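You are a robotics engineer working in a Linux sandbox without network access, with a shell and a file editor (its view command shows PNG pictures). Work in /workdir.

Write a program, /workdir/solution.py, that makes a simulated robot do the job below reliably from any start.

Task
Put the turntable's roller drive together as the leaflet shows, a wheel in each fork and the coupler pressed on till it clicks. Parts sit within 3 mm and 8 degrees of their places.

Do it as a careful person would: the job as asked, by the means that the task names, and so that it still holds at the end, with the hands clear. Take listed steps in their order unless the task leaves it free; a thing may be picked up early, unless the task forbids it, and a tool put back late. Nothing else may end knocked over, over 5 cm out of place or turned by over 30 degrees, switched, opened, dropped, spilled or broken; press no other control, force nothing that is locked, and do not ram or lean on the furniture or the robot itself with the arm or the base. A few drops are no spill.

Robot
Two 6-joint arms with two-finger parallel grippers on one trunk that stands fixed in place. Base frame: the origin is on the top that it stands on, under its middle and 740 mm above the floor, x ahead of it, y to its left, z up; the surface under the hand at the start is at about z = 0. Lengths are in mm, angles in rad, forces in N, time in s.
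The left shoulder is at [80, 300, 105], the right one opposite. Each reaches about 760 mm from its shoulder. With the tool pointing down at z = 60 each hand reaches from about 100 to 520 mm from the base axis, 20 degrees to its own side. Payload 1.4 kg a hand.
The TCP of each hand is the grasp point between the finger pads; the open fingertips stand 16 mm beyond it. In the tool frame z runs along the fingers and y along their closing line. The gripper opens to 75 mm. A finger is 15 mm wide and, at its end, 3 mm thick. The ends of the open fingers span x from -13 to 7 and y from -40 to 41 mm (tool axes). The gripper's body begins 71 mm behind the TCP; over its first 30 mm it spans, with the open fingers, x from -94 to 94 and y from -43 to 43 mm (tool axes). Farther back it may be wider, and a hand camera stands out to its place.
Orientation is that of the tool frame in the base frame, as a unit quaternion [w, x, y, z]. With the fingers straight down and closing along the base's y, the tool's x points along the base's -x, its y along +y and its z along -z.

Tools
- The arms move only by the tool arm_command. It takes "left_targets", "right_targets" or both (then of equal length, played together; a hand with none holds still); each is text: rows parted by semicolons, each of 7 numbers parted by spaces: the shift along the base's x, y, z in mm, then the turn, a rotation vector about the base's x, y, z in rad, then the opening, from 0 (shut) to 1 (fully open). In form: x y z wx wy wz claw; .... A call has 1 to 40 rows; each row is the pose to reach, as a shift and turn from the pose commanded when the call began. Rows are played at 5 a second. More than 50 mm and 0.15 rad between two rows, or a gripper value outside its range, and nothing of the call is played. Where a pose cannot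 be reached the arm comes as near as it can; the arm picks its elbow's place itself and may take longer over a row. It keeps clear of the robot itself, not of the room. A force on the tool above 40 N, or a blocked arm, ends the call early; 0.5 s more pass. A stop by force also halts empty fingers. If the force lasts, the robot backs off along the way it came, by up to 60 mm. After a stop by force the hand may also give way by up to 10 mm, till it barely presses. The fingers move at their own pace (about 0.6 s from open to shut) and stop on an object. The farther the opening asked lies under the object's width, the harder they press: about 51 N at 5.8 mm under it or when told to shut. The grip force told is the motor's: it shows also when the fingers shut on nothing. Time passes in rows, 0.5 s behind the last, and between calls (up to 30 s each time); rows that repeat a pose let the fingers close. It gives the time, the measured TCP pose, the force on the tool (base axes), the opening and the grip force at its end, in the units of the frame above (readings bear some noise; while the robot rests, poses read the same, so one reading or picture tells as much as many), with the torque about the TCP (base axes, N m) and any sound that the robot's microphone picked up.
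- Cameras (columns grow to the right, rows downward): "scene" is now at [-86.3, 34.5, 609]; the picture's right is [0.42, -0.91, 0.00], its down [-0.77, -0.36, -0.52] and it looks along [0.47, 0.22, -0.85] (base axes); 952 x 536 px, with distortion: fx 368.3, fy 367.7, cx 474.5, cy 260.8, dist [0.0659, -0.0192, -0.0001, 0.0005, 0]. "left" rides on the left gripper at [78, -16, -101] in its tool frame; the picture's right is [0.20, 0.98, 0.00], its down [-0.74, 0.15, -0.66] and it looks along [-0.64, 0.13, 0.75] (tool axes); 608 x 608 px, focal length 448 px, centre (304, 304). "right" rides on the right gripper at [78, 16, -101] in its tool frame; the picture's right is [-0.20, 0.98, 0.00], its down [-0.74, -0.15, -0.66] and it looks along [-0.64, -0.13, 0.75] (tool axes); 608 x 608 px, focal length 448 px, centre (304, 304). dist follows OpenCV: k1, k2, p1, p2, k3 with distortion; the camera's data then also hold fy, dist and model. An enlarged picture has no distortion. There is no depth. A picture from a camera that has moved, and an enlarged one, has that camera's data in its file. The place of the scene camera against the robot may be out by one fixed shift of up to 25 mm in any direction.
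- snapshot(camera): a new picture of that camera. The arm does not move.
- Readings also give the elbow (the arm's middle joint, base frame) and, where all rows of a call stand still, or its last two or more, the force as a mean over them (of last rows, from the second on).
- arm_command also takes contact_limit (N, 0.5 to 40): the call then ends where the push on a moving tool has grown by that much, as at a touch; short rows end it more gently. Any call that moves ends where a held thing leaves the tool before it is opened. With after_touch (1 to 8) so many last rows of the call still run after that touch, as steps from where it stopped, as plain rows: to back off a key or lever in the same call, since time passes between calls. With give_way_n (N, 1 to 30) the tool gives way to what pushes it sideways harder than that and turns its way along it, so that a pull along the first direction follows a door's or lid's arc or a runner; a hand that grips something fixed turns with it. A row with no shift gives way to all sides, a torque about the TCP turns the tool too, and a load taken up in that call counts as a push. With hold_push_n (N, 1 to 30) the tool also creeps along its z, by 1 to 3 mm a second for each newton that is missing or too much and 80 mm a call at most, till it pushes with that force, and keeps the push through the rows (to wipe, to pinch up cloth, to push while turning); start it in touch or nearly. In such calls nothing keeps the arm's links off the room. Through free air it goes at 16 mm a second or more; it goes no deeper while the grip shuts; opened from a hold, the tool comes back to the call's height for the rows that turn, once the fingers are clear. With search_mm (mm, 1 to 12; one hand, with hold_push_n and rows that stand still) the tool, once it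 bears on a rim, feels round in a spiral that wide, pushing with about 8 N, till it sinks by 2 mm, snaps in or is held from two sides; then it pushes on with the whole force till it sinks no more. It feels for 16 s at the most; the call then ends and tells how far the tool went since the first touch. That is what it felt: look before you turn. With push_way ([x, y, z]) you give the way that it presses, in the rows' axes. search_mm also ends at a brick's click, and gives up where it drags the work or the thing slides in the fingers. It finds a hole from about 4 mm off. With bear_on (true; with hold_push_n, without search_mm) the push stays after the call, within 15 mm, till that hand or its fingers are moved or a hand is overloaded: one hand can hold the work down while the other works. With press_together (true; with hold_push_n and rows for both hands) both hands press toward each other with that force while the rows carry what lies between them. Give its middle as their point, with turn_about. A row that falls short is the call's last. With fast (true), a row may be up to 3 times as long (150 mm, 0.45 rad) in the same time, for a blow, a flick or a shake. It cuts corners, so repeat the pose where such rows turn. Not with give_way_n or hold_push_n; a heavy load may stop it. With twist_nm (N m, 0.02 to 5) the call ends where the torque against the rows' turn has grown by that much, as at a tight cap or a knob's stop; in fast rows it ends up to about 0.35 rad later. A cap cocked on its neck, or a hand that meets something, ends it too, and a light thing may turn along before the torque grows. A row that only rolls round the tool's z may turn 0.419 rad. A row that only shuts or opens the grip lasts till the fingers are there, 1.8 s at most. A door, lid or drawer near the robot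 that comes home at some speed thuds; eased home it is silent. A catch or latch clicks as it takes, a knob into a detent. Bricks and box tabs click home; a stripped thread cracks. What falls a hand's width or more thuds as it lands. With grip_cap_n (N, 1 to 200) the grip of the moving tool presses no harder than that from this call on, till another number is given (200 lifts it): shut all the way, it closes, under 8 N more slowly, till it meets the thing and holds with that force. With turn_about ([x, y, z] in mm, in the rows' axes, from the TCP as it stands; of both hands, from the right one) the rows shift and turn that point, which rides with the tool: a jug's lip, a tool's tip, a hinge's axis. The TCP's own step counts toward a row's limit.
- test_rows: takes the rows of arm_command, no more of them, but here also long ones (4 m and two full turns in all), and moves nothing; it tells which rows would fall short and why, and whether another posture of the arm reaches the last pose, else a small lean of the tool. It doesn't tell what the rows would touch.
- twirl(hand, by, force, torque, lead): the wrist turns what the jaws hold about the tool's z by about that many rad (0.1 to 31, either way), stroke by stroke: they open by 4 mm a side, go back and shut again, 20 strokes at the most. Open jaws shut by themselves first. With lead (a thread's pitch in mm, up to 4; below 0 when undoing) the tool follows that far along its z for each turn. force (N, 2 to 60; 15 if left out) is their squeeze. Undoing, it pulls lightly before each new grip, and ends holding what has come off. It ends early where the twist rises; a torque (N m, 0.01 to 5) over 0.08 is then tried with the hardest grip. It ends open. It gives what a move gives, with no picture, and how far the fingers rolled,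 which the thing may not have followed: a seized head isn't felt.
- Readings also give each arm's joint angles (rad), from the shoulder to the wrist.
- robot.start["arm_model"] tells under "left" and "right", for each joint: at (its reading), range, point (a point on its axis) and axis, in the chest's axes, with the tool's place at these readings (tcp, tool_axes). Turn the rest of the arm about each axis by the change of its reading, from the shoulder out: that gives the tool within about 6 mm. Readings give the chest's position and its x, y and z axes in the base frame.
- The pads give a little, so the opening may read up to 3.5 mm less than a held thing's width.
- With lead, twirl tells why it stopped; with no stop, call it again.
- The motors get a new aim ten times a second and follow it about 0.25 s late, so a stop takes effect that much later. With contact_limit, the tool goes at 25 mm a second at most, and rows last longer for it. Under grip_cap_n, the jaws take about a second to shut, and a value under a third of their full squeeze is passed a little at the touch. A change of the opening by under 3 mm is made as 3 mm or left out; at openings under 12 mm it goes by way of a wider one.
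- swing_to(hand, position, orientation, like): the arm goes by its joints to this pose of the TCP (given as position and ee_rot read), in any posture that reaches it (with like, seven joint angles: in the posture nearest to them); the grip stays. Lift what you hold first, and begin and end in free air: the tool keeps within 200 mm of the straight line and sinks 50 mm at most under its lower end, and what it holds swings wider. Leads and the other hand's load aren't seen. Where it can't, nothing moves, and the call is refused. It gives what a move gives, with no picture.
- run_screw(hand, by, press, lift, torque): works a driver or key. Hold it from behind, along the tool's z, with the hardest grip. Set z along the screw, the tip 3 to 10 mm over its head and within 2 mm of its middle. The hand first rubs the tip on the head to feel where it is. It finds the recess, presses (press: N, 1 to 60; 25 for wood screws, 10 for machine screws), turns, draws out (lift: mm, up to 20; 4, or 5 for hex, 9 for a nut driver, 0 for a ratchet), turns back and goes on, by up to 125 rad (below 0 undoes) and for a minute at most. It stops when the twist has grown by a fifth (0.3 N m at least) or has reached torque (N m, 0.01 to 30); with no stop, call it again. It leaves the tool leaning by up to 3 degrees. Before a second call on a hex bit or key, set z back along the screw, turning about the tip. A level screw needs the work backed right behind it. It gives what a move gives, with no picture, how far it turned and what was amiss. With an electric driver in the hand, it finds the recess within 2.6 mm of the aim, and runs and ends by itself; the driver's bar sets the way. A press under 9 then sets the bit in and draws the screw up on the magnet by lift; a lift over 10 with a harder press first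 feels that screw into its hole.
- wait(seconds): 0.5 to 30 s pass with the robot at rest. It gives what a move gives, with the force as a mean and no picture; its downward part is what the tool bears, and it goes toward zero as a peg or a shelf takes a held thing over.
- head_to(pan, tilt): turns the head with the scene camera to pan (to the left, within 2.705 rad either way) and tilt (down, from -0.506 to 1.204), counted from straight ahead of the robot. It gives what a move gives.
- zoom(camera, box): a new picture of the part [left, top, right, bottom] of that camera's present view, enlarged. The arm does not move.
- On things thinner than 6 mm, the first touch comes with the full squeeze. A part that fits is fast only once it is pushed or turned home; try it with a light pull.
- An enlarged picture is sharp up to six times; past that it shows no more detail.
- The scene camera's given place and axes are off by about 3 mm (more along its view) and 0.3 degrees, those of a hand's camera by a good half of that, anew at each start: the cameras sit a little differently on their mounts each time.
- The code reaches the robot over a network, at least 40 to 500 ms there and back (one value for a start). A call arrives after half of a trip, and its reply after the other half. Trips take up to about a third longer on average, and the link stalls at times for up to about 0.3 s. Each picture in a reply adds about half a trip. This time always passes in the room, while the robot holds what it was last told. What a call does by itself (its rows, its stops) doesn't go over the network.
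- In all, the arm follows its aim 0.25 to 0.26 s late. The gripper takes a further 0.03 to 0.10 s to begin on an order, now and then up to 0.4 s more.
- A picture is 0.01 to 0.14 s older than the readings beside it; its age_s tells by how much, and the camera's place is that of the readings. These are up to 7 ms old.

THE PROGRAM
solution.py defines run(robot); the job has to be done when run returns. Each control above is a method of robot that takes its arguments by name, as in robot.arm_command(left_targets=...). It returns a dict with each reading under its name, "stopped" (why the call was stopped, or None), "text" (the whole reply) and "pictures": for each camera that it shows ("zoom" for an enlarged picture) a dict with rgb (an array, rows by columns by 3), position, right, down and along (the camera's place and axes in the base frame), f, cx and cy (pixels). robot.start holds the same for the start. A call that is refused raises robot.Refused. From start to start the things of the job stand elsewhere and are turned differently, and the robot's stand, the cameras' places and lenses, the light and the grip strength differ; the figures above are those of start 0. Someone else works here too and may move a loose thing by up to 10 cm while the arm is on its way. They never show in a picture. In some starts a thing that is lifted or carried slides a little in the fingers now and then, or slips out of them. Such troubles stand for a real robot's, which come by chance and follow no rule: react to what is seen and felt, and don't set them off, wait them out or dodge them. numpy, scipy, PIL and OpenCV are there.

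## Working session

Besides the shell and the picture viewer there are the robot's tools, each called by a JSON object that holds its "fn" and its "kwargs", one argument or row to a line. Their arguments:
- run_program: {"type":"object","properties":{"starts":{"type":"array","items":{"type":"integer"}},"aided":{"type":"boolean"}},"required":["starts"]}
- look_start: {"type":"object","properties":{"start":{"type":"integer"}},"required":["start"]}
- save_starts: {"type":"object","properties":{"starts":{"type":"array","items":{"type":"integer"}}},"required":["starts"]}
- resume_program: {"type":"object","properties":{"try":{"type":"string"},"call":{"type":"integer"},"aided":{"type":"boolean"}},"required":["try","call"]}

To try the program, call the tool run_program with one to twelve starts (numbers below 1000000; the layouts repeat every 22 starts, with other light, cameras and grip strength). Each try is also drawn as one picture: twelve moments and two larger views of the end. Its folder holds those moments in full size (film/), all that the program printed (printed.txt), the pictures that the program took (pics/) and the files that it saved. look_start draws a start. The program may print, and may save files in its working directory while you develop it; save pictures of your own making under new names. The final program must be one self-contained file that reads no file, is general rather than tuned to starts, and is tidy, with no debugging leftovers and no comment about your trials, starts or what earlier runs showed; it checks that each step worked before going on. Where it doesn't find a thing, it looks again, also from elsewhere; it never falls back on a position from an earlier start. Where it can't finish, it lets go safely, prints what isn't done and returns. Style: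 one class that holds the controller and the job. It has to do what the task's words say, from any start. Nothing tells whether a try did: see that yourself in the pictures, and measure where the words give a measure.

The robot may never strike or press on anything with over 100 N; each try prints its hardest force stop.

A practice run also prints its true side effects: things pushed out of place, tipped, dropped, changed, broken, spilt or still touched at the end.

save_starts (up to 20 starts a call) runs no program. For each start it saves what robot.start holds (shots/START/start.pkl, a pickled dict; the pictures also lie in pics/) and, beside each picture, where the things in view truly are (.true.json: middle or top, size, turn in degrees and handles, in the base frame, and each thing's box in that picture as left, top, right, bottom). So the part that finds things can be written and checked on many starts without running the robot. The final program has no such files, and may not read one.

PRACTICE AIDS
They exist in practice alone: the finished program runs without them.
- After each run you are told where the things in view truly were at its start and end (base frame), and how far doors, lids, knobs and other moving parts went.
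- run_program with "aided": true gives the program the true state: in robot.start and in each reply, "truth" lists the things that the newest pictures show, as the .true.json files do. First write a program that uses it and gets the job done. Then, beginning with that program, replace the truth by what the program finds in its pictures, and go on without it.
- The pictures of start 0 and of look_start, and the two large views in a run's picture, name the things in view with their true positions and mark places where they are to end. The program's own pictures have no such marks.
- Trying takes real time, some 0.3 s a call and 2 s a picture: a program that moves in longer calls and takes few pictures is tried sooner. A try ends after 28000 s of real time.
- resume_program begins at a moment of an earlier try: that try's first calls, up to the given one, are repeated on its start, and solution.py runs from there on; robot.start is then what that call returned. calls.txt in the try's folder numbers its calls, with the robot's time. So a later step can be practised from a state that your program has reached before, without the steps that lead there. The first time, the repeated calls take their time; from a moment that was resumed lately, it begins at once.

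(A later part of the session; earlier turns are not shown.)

View /workdir/dev/a.png

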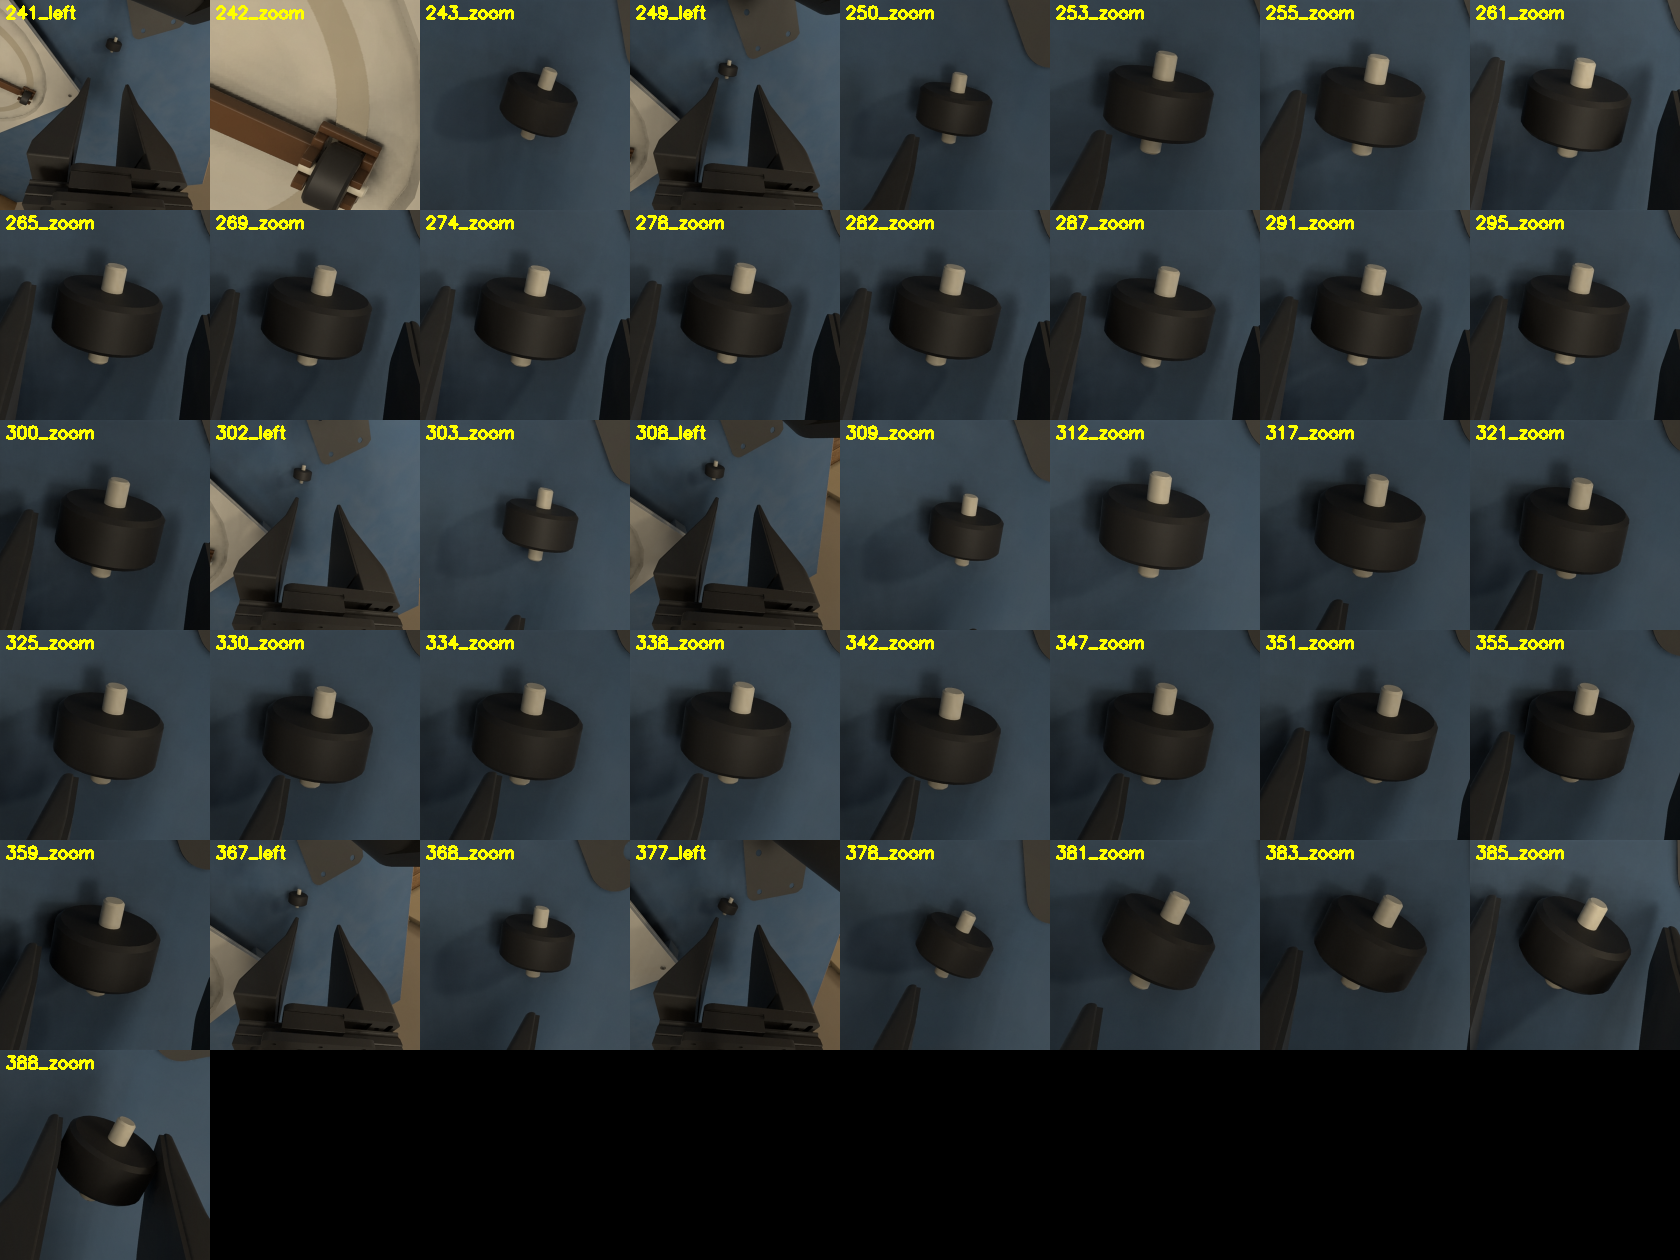

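```bash
cd /workdir && cmp solution.py dev/final_045.py && echo same && wc -l solution.py && sed -n 1,420p solution.py
```

```text
same
1343 solution.py
"""Puts the turntable's roller drive together: guide over the boss, a wheel in each fork, coupler on the shaft.

The scene camera finds the parts. Every grasp and every insertion is then steered by the hand's own camera,
which measures the held part and its place from the same spot, by fitting their outlines to its pictures.
Lengths are in mm, forces in N; a pose is a 4x4 matrix, in the base frame unless its name says otherwise.
"""
import re
from contextlib import suppress
from itertools import product
from types import SimpleNamespace as Record

import cv2
import numpy as np
from numpy.linalg import inv, norm
from scipy.spatial.transform import Rotation


# ---------------------------------------------------------------- poses

def frame(rotation, at=(0, 0, 0)):
    """The pose, or stack of poses, with this rotation matrix and origin."""
    rotation, at = np.asarray(rotation, float), np.asarray(at, float)
    pose = np.zeros(np.broadcast_shapes(rotation.shape[:-2], at.shape[:-1]) + (4, 4))
    pose[..., :3, :3], pose[..., :3, 3], pose[..., 3, 3] = rotation, at, 1
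    return pose


def shift(x=0, y=0, z=0):
    return frame(np.eye(3), np.stack(np.broadcast_arrays(x, y, z), -1))


def turn(axis, degrees):
    """A turn, or a stack of turns, about "x", "y" or "z"."""
    vector = np.multiply.outer(np.radians(degrees), np.eye(3)["xyz".index(axis)])
    return frame(Rotation.from_rotvec(vector).as_matrix())


def carry(pose, points):
    return points @ np.swapaxes(pose[..., :3, :3], -1, -2) + pose[..., None, :3, 3]


def difference(goal, pose):
    """The shift and the rotation vector that take `pose` to `goal`."""
    rotation = goal[..., :3, :3] @ np.swapaxes(pose[..., :3, :3], -1, -2)
    return np.concatenate([goal[..., :3, 3] - pose[..., :3, 3], Rotation.from_matrix(rotation).as_rotvec()], -1)


def moved(pose, step):
    """The pose after a shift and a turn about its own origin."""
    return frame(Rotation.from_rotvec(step[3:]).as_matrix() @ pose[:3, :3], pose[:3, 3] + step[:3])


def pairs(first, second):
    """Every pose of the first stack followed by every pose of the second."""
    return (np.reshape(first, (-1, 1, 4, 4)) @ second).reshape(-1, 4, 4)


def angle(cosine):
    return np.degrees(np.arccos(np.clip(cosine, -1, 1)))


def heading(pose):
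    return np.degrees(np.arctan2(pose[1, 0], pose[0, 0]))


# ---------------------------------------------------------------- shapes, each a list of convex solids

def block(xs, ys, zs):
    return np.array(list(product(xs, ys, zs)), float)


def lathe(*profile, sides=40):
    """The solid that the (radius, height) points sweep round z."""
    around = np.arange(sides) * 2 * np.pi / sides
    return np.vstack([np.c_[r * np.cos(around), r * np.sin(around), np.full(sides, z)] for r, z in profile])


def placed(poses, solids):
    return [carry(pose, solid) for pose in np.reshape(poses, (-1, 4, 4)) for solid in solids]


def guide_arm():
    solids = [block((18, 72), (-5.8, 5.8), (2.1, 7.05))]
    solids += [block((70.55, 89.35), (side * 10.8, side * 13.45), (2.1, 4.2)) for side in (1, -1)]
    for bar in ((70.55, 73.85), (86.05, 89.35)):
        solids.append(block(bar, (-10.4, 10.4), (2.1, 7.8)))
        prong = np.vstack([block(bar, (2.65, 6.85), (7, 12.25)), block(bar, (4.25, 6.85), (14.7,))])
        solids += [prong, prong * (1, -1, 1)]
    return solids


def fingers(opening):
    """Both fingers, in the tool's frame."""
    sections = [np.array([[back, inner, z], [front, inner, z], [ridge, outer, z], [.6 * back + .1 * ridge, outer, z]])
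                for z, back, front, ridge, inner, outer in
                ((16, -5.8, 6.3, 4.75, 0, 2.5), (15, -7.4, 7, 5.45, 0, 3), (-10.8, -29.3, 8.5, 5.9, .6, 7.25),
                 (-45, -60, 11, 8.4, 3.1, 19.1), (-70, -65, 13, 5.1, 3.1, 30.4))]
    return [(np.vstack(sections[a:b]) + (0, opening / 2, 0)) * (1, side, 1)
            for side in (1, -1) for a, b in ((0, 3), (2, 4), (3, 5))]


THIRDS = turn("z", [0, 120, 240])
DOWN = turn("y", 180)
FORKS = THIRDS @ shift(79.95, 0, -2)    # where the wheels sit, in the guide's frame
FLOOR = 34                          # the floor of the plinth's dish, over the table
FORK_TOP = 8.6                      # over that floor; fingers that went lower would drag the guide round as they open
PINCH = shift(0.5, 0, 11.5)         # where a held part's origin lies, in the tool's frame
FINGERTIP = shift(z=16)
LOBE = np.vstack([block((0,), (-2.5, 2.5), (10, 17.8)), block((15,), (-4.8, 4.8), (10, 17.8))])
STUB = lathe((2.25, 5.3), (2.25, 10.25), (1.95, 10.55), sides=16)

# A kind of thing: `skin` lists its solids by tone, `blob` gives the radii of its core and of the ring of
# background round it, `enough` and `hint` the support at which it counts as seen or is worth a closer look,
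# `rests` the ways in which it can lie (the usual one first), `likeness` the turns that leave it the same,
# and `stages` the heights and leeways at which it is lined up over its seat.
# A part's origin is where the fingers pinch it.
GUIDE = Record(
    name="roller guide", width=39.9, squeeze=25, axis="z", tone="brown", blob=(19, 34), enough=0.6, hint=0.2,
    reach=90, tip_floor=9.5, spread=(0.5, 0.3, 0.3), likeness=THIRDS,
    stages=((32, (3, 3, 3)), (19, (1.2, 1.2, 2))),
    skin=[("brown", placed(shift(z=-13), [lathe((19.85, 0), (19.85, 15.45), (19.35, 15.95))]
                          + placed(THIRDS, guide_arm())))],
    rests=[turn("z", np.arange(0, 120, 5))])
WHEEL = Record(
    name="wheel", width=22, squeeze=25, axis="x", tone="black", blob=(7, 22), enough=0.6, hint=0.45,
    reach=12, tip_floor=2.5, spread=(1.2, 90, 2), likeness=turn("z", [0, 180]),
    stages=((26, (2.5, 2.5, 3)), (16.5, (0.45, 1.2, 1.6))),
    skin=[("black", placed(turn("y", 90), [lathe((10, -5.32), (11, -4.32), (11, 4.32), (10, 5.32))])),
          ("cream", placed(turn("y", 90), [STUB])), ("cream", placed(turn("y", -90), [STUB]))],
    rests=[turn("z", np.arange(0, 180, 20)), turn("z", np.arange(0, 360, 30)) @ turn("y", 56)])
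COUPLER = Record(
    name="coupler", width=34, squeeze=45, axis="z", tone="yellow", blob=(13, 30), enough=0.45, hint=0.3,
    reach=18, tip_floor=2, spread=(1.2, 2, 2), likeness=THIRDS,
    stages=((22, (2.5, 2.5, 3)), (12.5, (0.55, 0.55, 1.6))),
    skin=[("gold", placed(shift(z=-7), [lathe((16.7, 0), (17, .3), (17, 10.7), (16.7, 11))]
                          + placed(THIRDS, [LOBE]))),
          ("relief", placed(shift(z=-7) @ THIRDS, [LOBE[1::2] * (1.015, 1.05, 0.985)]))],
    rests=[turn("z", np.arange(0, 120, 15)), turn("z", np.arange(0, 120, 15)) @ DOWN,
           *np.split(pairs(turn("z", np.arange(0, 360, 18)) @ turn("y", 90), turn("z", np.arange(0, 120, 15))), 4)])
PLINTH = Record(
    name="plinth",
    skin=[("inside", [lathe((75, 0), sides=120)]), ("track", [lathe((85, -.01), sides=120)]),
          ("white", [block(np.linspace(-115, 115, 12), np.linspace(-115, 115, 12), (2, 4.8))])])
LEAFLET = Record(
    name="leaflet",
    skin=[("white", [np.vstack([block((x,), np.linspace(-210, 210, 9), (z,))
                                for x, z in zip(np.linspace(0, 152, 6), np.linspace(0, 263, 6))]),
                     block((0, 192), np.linspace(-210, 210, 9), (0,))])])


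def solids_of(kind):
    return [solid for _, solids in kind.skin for solid in solids]


def underside(kind, pose):
    """The height of the thing's lowest point."""
    return carry(pose, np.vstack(solids_of(kind)))[..., 2].min(-1)


def squared(wheel, up):
    """The same wheel, spun about its axle till its z points as nearly along `up` as it can."""
    axle = wheel[:3, 0]
    across = np.cross(up, axle) / norm(np.cross(up, axle))
    return frame(np.c_[axle, across, np.cross(axle, across)], wheel[:3, 3])


# ---------------------------------------------------------------- pictures

CELL = 3
TABLE_GRID = np.moveaxis(np.mgrid[-200:800:CELL, -850:850:CELL, :1][..., 0], 0, -1).astype(float)


def colours(rgb):
    """Warmth, greenness and lightness, as logarithms, so that a shadow changes only the last."""
    red, green, blue = np.moveaxis(np.log(rgb + 4.0), -1, 0)
    return red - blue, green - (red + blue) / 2, (red + green + blue) / 3


def white_of(camera, picture):
    """A camera's colour cast, from the blue table or, for a hand's camera, from the dark gripper."""
    warm, green, _ = colours(cv2.blur(picture["rgb"], (5, 5)))
    known, tint = (warm < np.percentile(warm, 20), 0.58) if camera == "scene" else (np.s_[540:600, 150:500], 0.06)
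    return np.median(warm[known]) + tint, np.median(green[known])


def make_view(picture, camera, white):
    """A picture ready for measuring.

    Each tone is an image of which at least one channel rises by 1 or more on what has that colour."""
    rgb, middle = picture["rgb"], np.array([picture["cx"], picture["cy"]]) - 0.5
    hidden = np.zeros(rgb.shape[:2], np.uint8)
    if "dist" in picture:
        lens, ideal = (np.array([[picture["f"], 0, middle[0]], [0, picture[fy], middle[1]], [0, 0, 1]])
                       for fy in ("fy", "f"))
        rgb, lit = (cv2.undistort(image, lens, np.array(picture["dist"]), None, ideal) for image in (rgb, hidden + 255))
        hidden[lit < 255] = 1
    rgb = cv2.GaussianBlur(rgb.astype(np.float32), (0, 0), 0.8)
    warm, green, light = colours(rgb)
    warm, green = cv2.GaussianBlur(warm, (0, 0), 0.7) - float(white[0]), green - float(white[1])
    brown, gold = np.clip(warm / 0.5, -1.1, 1.4), (warm + 2 * green) / 0.6
    track, relief = (warm - 0.6 * light) / 0.2, (light + warm) / 0.12
    tones = {"brown": [brown.clip(-0.2), brown - 0.9 * light], "yellow": [(1.5 * gold - 1.75).clip(0, 1.3)],
             "gold": [gold.clip(-1.2, 2.4)], "relief": [relief, -relief], "blue": [-warm / 0.57],
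             "black": [-light / 0.6 - np.abs(warm + 0.05) / 0.35], "cream": [light / 0.6],
             "white": [light / 1.5 - np.abs(warm) / 0.5], "track": [track], "inside": [-track]}
    return Record(camera=camera, focal=picture["f"], middle=middle, bulge=picture.get("dist", [0])[0],
                  rgb=rgb, tones={tone: np.dstack(channels) for tone, channels in tones.items()}, hidden=hidden)


def in_camera(view, points):
    return (points - view.camera[:3, 3]) @ view.camera[:3, :3]


def project(view, points):
    local = in_camera(view, points)
    return local[..., :2] / np.maximum(local[..., 2:], 1) * view.focal + view.middle


def magnification(view, pose):
    """Pixels to the mm at that place."""
    return view.focal / max(in_camera(view, pose[:3, 3])[2], 60)


def sample(image, pixels, outside=None):
    """The image at these pixels; beyond its border, `outside` or else the nearest value."""
    if not pixels.size:
        return np.zeros(pixels.shape[:-1] + image.shape[2:], image.dtype)
    border = dict(borderMode=cv2.BORDER_REPLICATE) if outside is None else dict(borderValue=outside)
    grid = np.clip(pixels, -3e4, 3e4).astype(np.float32).reshape(len(pixels), -1, 2)
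    return cv2.remap(image, grid, None, cv2.INTER_LINEAR, **border).reshape(pixels.shape[:-1] + image.shape[2:])


def hulls(view, solids, pose):
    """For each solid, the corners of its outline, as points of the solid and as pixels."""
    for solid in solids:
        solid = solid[in_camera(view, carry(pose, solid))[:, 2] > 25]
        if len(solid) > 2:
            pixels = project(view, carry(pose, solid))
            order = cv2.convexHull(pixels.astype(np.float32), returnPoints=False)[:, 0]
            yield solid[order], pixels[order]


def shadow(view, solids, pose, margin=0):
    """The pixels that the solids cover, widened by a margin in mm."""
    mask, width = np.zeros_like(view.hidden), int(2 * margin * magnification(view, pose))
    for _, pixels in hulls(view, solids, pose):
        corners = np.round(pixels * 16).astype(np.int32)
        cv2.fillConvexPoly(mask, corners, 1, shift=4)
        if width:
            cv2.polylines(mask, [corners], True, 1, width, shift=4)
    return mask


def without(view, solids, pose, margin=1):
    """The view with these solids marked as hiding what is behind them."""
    return Record(**{**vars(view), "hidden": view.hidden | shadow(view, solids, pose, margin)})


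def outline(view, kind, pose, spacing=4):
    """For each tone of the thing: points on the visible outline, and the outward normals in the picture."""
    hidden, found = view.hidden, []
    camera = (inv(pose) @ view.camera)[:3, 3]
    for tone, solids in sorted(kind.skin, key=lambda part: norm(np.vstack(part[1]).mean(0) - camera)):
        points, normals = [np.zeros((0, 3))], [np.zeros((0, 2))]
        for corners, pixels in hulls(view, solids, pose):
            sides, ahead = np.roll(pixels, -1, 0) - pixels, np.roll(corners, -1, 0) - corners
            lengths = norm(sides, axis=1) + 1e-9
            along = np.arange(spacing / 2, lengths.sum(), spacing)
            side = np.searchsorted(np.cumsum(lengths), along)
            share = 1 - (np.cumsum(lengths)[side] - along) / lengths[side]
            points.append(corners[side] + ahead[side] * share[:, None])
            normals.append(sides[side, ::-1] * (1, -1) / lengths[side, None])
        points, normals = np.vstack(points), np.vstack(normals)
        pixels, own = project(view, carry(pose, points)), shadow(view, solids, pose)
        shown = sample(hidden, pixels, outside=1) == 0
        points, normals, pixels = points[shown], normals[shown], pixels[shown]
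        free = (sample(own | view.hidden, pixels[:, None] + normals[:, None] * [[2], [4]], outside=1) == 0).all(1)
        found.append((tone, points[free], normals[free]))
        if kind is not PLINTH:
            hidden = hidden | own
    return found


def strength(tone, rise):
    """How well a rise of the tone suits an edge. The track is faint, so that a steep rise is something else."""
    return np.minimum(rise, 2.6 - rise if tone in ("track", "inside") else 1.3).clip(-1, 1.3)


def edges(view, tone, pixels, normals, reach):
    """How far along each normal the thing's edge lies, to a fraction of a pixel, and whether there is one."""
    steps = np.arange(-reach - 3, reach + 4.0)
    total = np.cumsum(sample(view.tones[tone], pixels[:, None] + steps[:, None] * normals[:, None]), 1)
    total = np.pad(total, ((0, 0), (1, 0), (0, 0)))
    rise = (total[:, 3:-4] - total[:, :-7] - total[:, 7:] + total[:, 4:-3]).max(2) / 3
    peak = rise >= cv2.dilate(rise, np.ones((1, 7)))
    score = np.where(peak, strength(tone, rise), -1)
    best = np.argmax(score * np.exp(-0.5 * (steps[3:-3] / reach) ** 2), 1)
    offset, across = steps[3:-3][best], np.arange(-3, 3.1, 0.5)
    for _ in range(2):
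        profile = sample(view.rgb, pixels[:, None] + (offset[:, None] + across)[..., None] * normals[:, None])
        profile = profile - profile[:, -2:].mean(1, keepdims=True)
        jump = profile[:, :2].mean(1, keepdims=True)
        share = (profile * jump).sum(2) / ((jump ** 2).sum(2) + 1e-6)
        offset = offset + np.clip((share.clip(0, 1).mean(1) - 0.5) * 6.5, -1.5, 1.5)
    return offset, score[np.arange(len(best)), best] > 0.4


def fit(views, kind, pose, slack, tilt, reach=3.0):
    """Moves the pose till the thing's outline lies on the edges in the views.

    `slack` (mm) and `tilt` (degrees) tell how far the pose may be off, along and about its own axes.
    Returns the pose and the share of the outline that the pictures bear out."""
    axes = np.kron(np.eye(2), pose[:3, :3])
    spread = np.r_[np.broadcast_to(slack, 3), np.radians(np.broadcast_to(tilt, 3))]
    prior, guess = axes @ np.diag(spread ** -2.0) @ axes.T, pose
    for span in (reach, reach, reach / 2, reach / 3, min(reach / 4, 0.7), 0.5):
        marks, count = [], 0
        for view in views:
            pixel_span = max(2, int(span * magnification(view, pose)))
            for tone, points, normals in outline(view, kind, pose):
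                if len(points):
                    pixels = project(view, carry(pose, points))
                    offset, good = edges(view, tone, pixels, normals, pixel_span)
                    marks.append((view, points[good], (pixels + offset[:, None] * normals)[good], normals[good],
                                  max(0.7, pixel_span / 4), 2.5 if tone == "relief" else 1))
                    count += len(points)
        if sum(len(mark[1]) for mark in marks) < 10:
            return guess, 0.0
        for _ in range(4):
            rows, misses, weights = [], [], []
            for view, points, targets, normals, tolerance, softness in marks:
                points = carry(pose, points)
                local = in_camera(view, points)
                slope = np.c_[normals, -(normals * local[:, :2]).sum(1) / local[:, 2]] * view.focal / local[:, 2:]
                slope = slope @ view.camera[:3, :3].T
                rows.append(np.c_[slope, np.cross(points - pose[:3, 3], slope)] / softness)
                misses.append(((targets - project(view, points)) * normals).sum(1) / softness)
                weights.append(1 / (1 + (misses[-1] / tolerance) ** 2))
            rows, misses, weights = np.vstack(rows), np.concatenate(misses), np.concatenate(weights)
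            weighted = rows.T * weights * min(8, 200 / len(rows))
            pose = moved(pose, np.linalg.solve(weighted @ rows + prior,
                                               weighted @ misses + prior @ difference(guess, pose)))
    return pose, (weights > 0.4).sum() / count


def best_of(fits):
    return max(fits, key=lambda result: result[1])


def match(view, kind, poses, span, step):
    """Slides each pose over the level round it; returns them at their best places, the best first."""
    slide = np.arange(-span, span + step / 2, step)
    slides = block(slide, slide, (0,))
    results = []
    for pose in poses:
        total, scale = np.zeros(len(slides)), magnification(view, pose)
        parts = outline(view, kind, pose, max(2, step * scale))
        for tone, points, normals in parts:
            pixels = project(view, carry(pose, points) + slides[:, None])
            inner, outer = (sample(view.tones[tone], pixels + side * max(1.2, 0.8 * step * scale) * normals)
                            for side in (-1, 1))
            total += (strength(tone, (inner - outer).max(2)) * (sample(view.hidden, pixels, outside=1) == 0)).sum(1)
        count = sum(len(points) for _, points, _ in parts)
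        results.append((total.max() / (count + 5), shift(*slides[total.argmax()]) @ pose))
    return [pose for _, pose in sorted(results, key=lambda result: -result[0])]


def recognise(view, kind, place, level):
    """The pose of a part that lies near the place, and how well the picture bears it out.

    Of two poses that fit about as well, the one that explains more edges wins."""
    def length(pose, within=view):
        return sum(len(points) for _, points, _ in outline(within, kind, pose))

    ray = (view.camera[:3, 3] - place) / norm(view.camera[:3, 3] - place)
    depths, fits = shift(*np.outer(ray, np.arange(-15, 16, 5))), []
    guesses = (guess for rests in kind.rests
               for trial in match(view, kind, shift(*place[:2], level - underside(kind, rests)) @ rests, 12, 1.5)[:3]
               for guess in match(view, kind, depths @ trial, 3, 0.75)[:4])
    for count, guess in enumerate(guesses, 1):
        fits.append(fit([view], kind, guess, 8, 6))
        if count in (4, 8, 12) and best_of(fits)[1] > 0.8:
            break
    pose, support = max(fits, key=lambda result: result[1] ** 4 * length(result[0]))
    wide = Record(**{**vars(view), "middle": view.middle + 300, "hidden": np.pad(view.hidden * 0, 300)})
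    shown = min(1, length(pose) / (0.55 * length(pose, wide) + 1))
    return pose, support * shown * (abs(underside(kind, pose) - level) < 45)


def plan_view(view, tone, height):
    """The tone and its visibility on a grid over the table, as if all that is seen lay at that height."""
    pixels = project(view, TABLE_GRID + (0, 0, height))
    return sample(view.tones[tone], pixels)[..., 0], np.float32(sample(view.hidden, pixels, outside=1) == 0)


def bare_table(view, within=np.inf):
    """The cells of the grid that the view shows as bare table, within that distance of the camera."""
    blue, shown = plan_view(view, "blue", 0)
    bare = np.uint8((blue > 0.6) & (shown > 0) & (norm(TABLE_GRID - view.camera[:3, 3], axis=-1) < within))
    return cv2.morphologyEx(bare, cv2.MORPH_OPEN, np.ones((9, 9)))


def room_in(cells):
    """How far each of the cells lies from their border."""
    return cv2.distanceTransform(np.pad(cells, 1), cv2.DIST_L2, 5)[1:-1, 1:-1] * CELL


def blobs(view, kind, level):
    """Places on that level where a patch of the part's tone and size stands alone, the clearest first."""
    tone, shown = plan_view(view, kind.tone, level + 10)
    core, ring = kind.blob
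    x, y = np.mgrid[-45:46:CELL, -45:46:CELL]
    radius, sector = np.hypot(x, y), np.floor(np.arctan2(y, x) * 3 / np.pi) % 6

    def mean(image, area):
        kernel = np.float32(area / area.sum())
        cover = cv2.filter2D(shown, -1, kernel)
        return np.where(cover > 0.4, cv2.filter2D(image * shown, -1, kernel) / np.maximum(cover, 0.4), np.nan)

    band = np.abs(radius - ring) <= 1.5 * CELL
```

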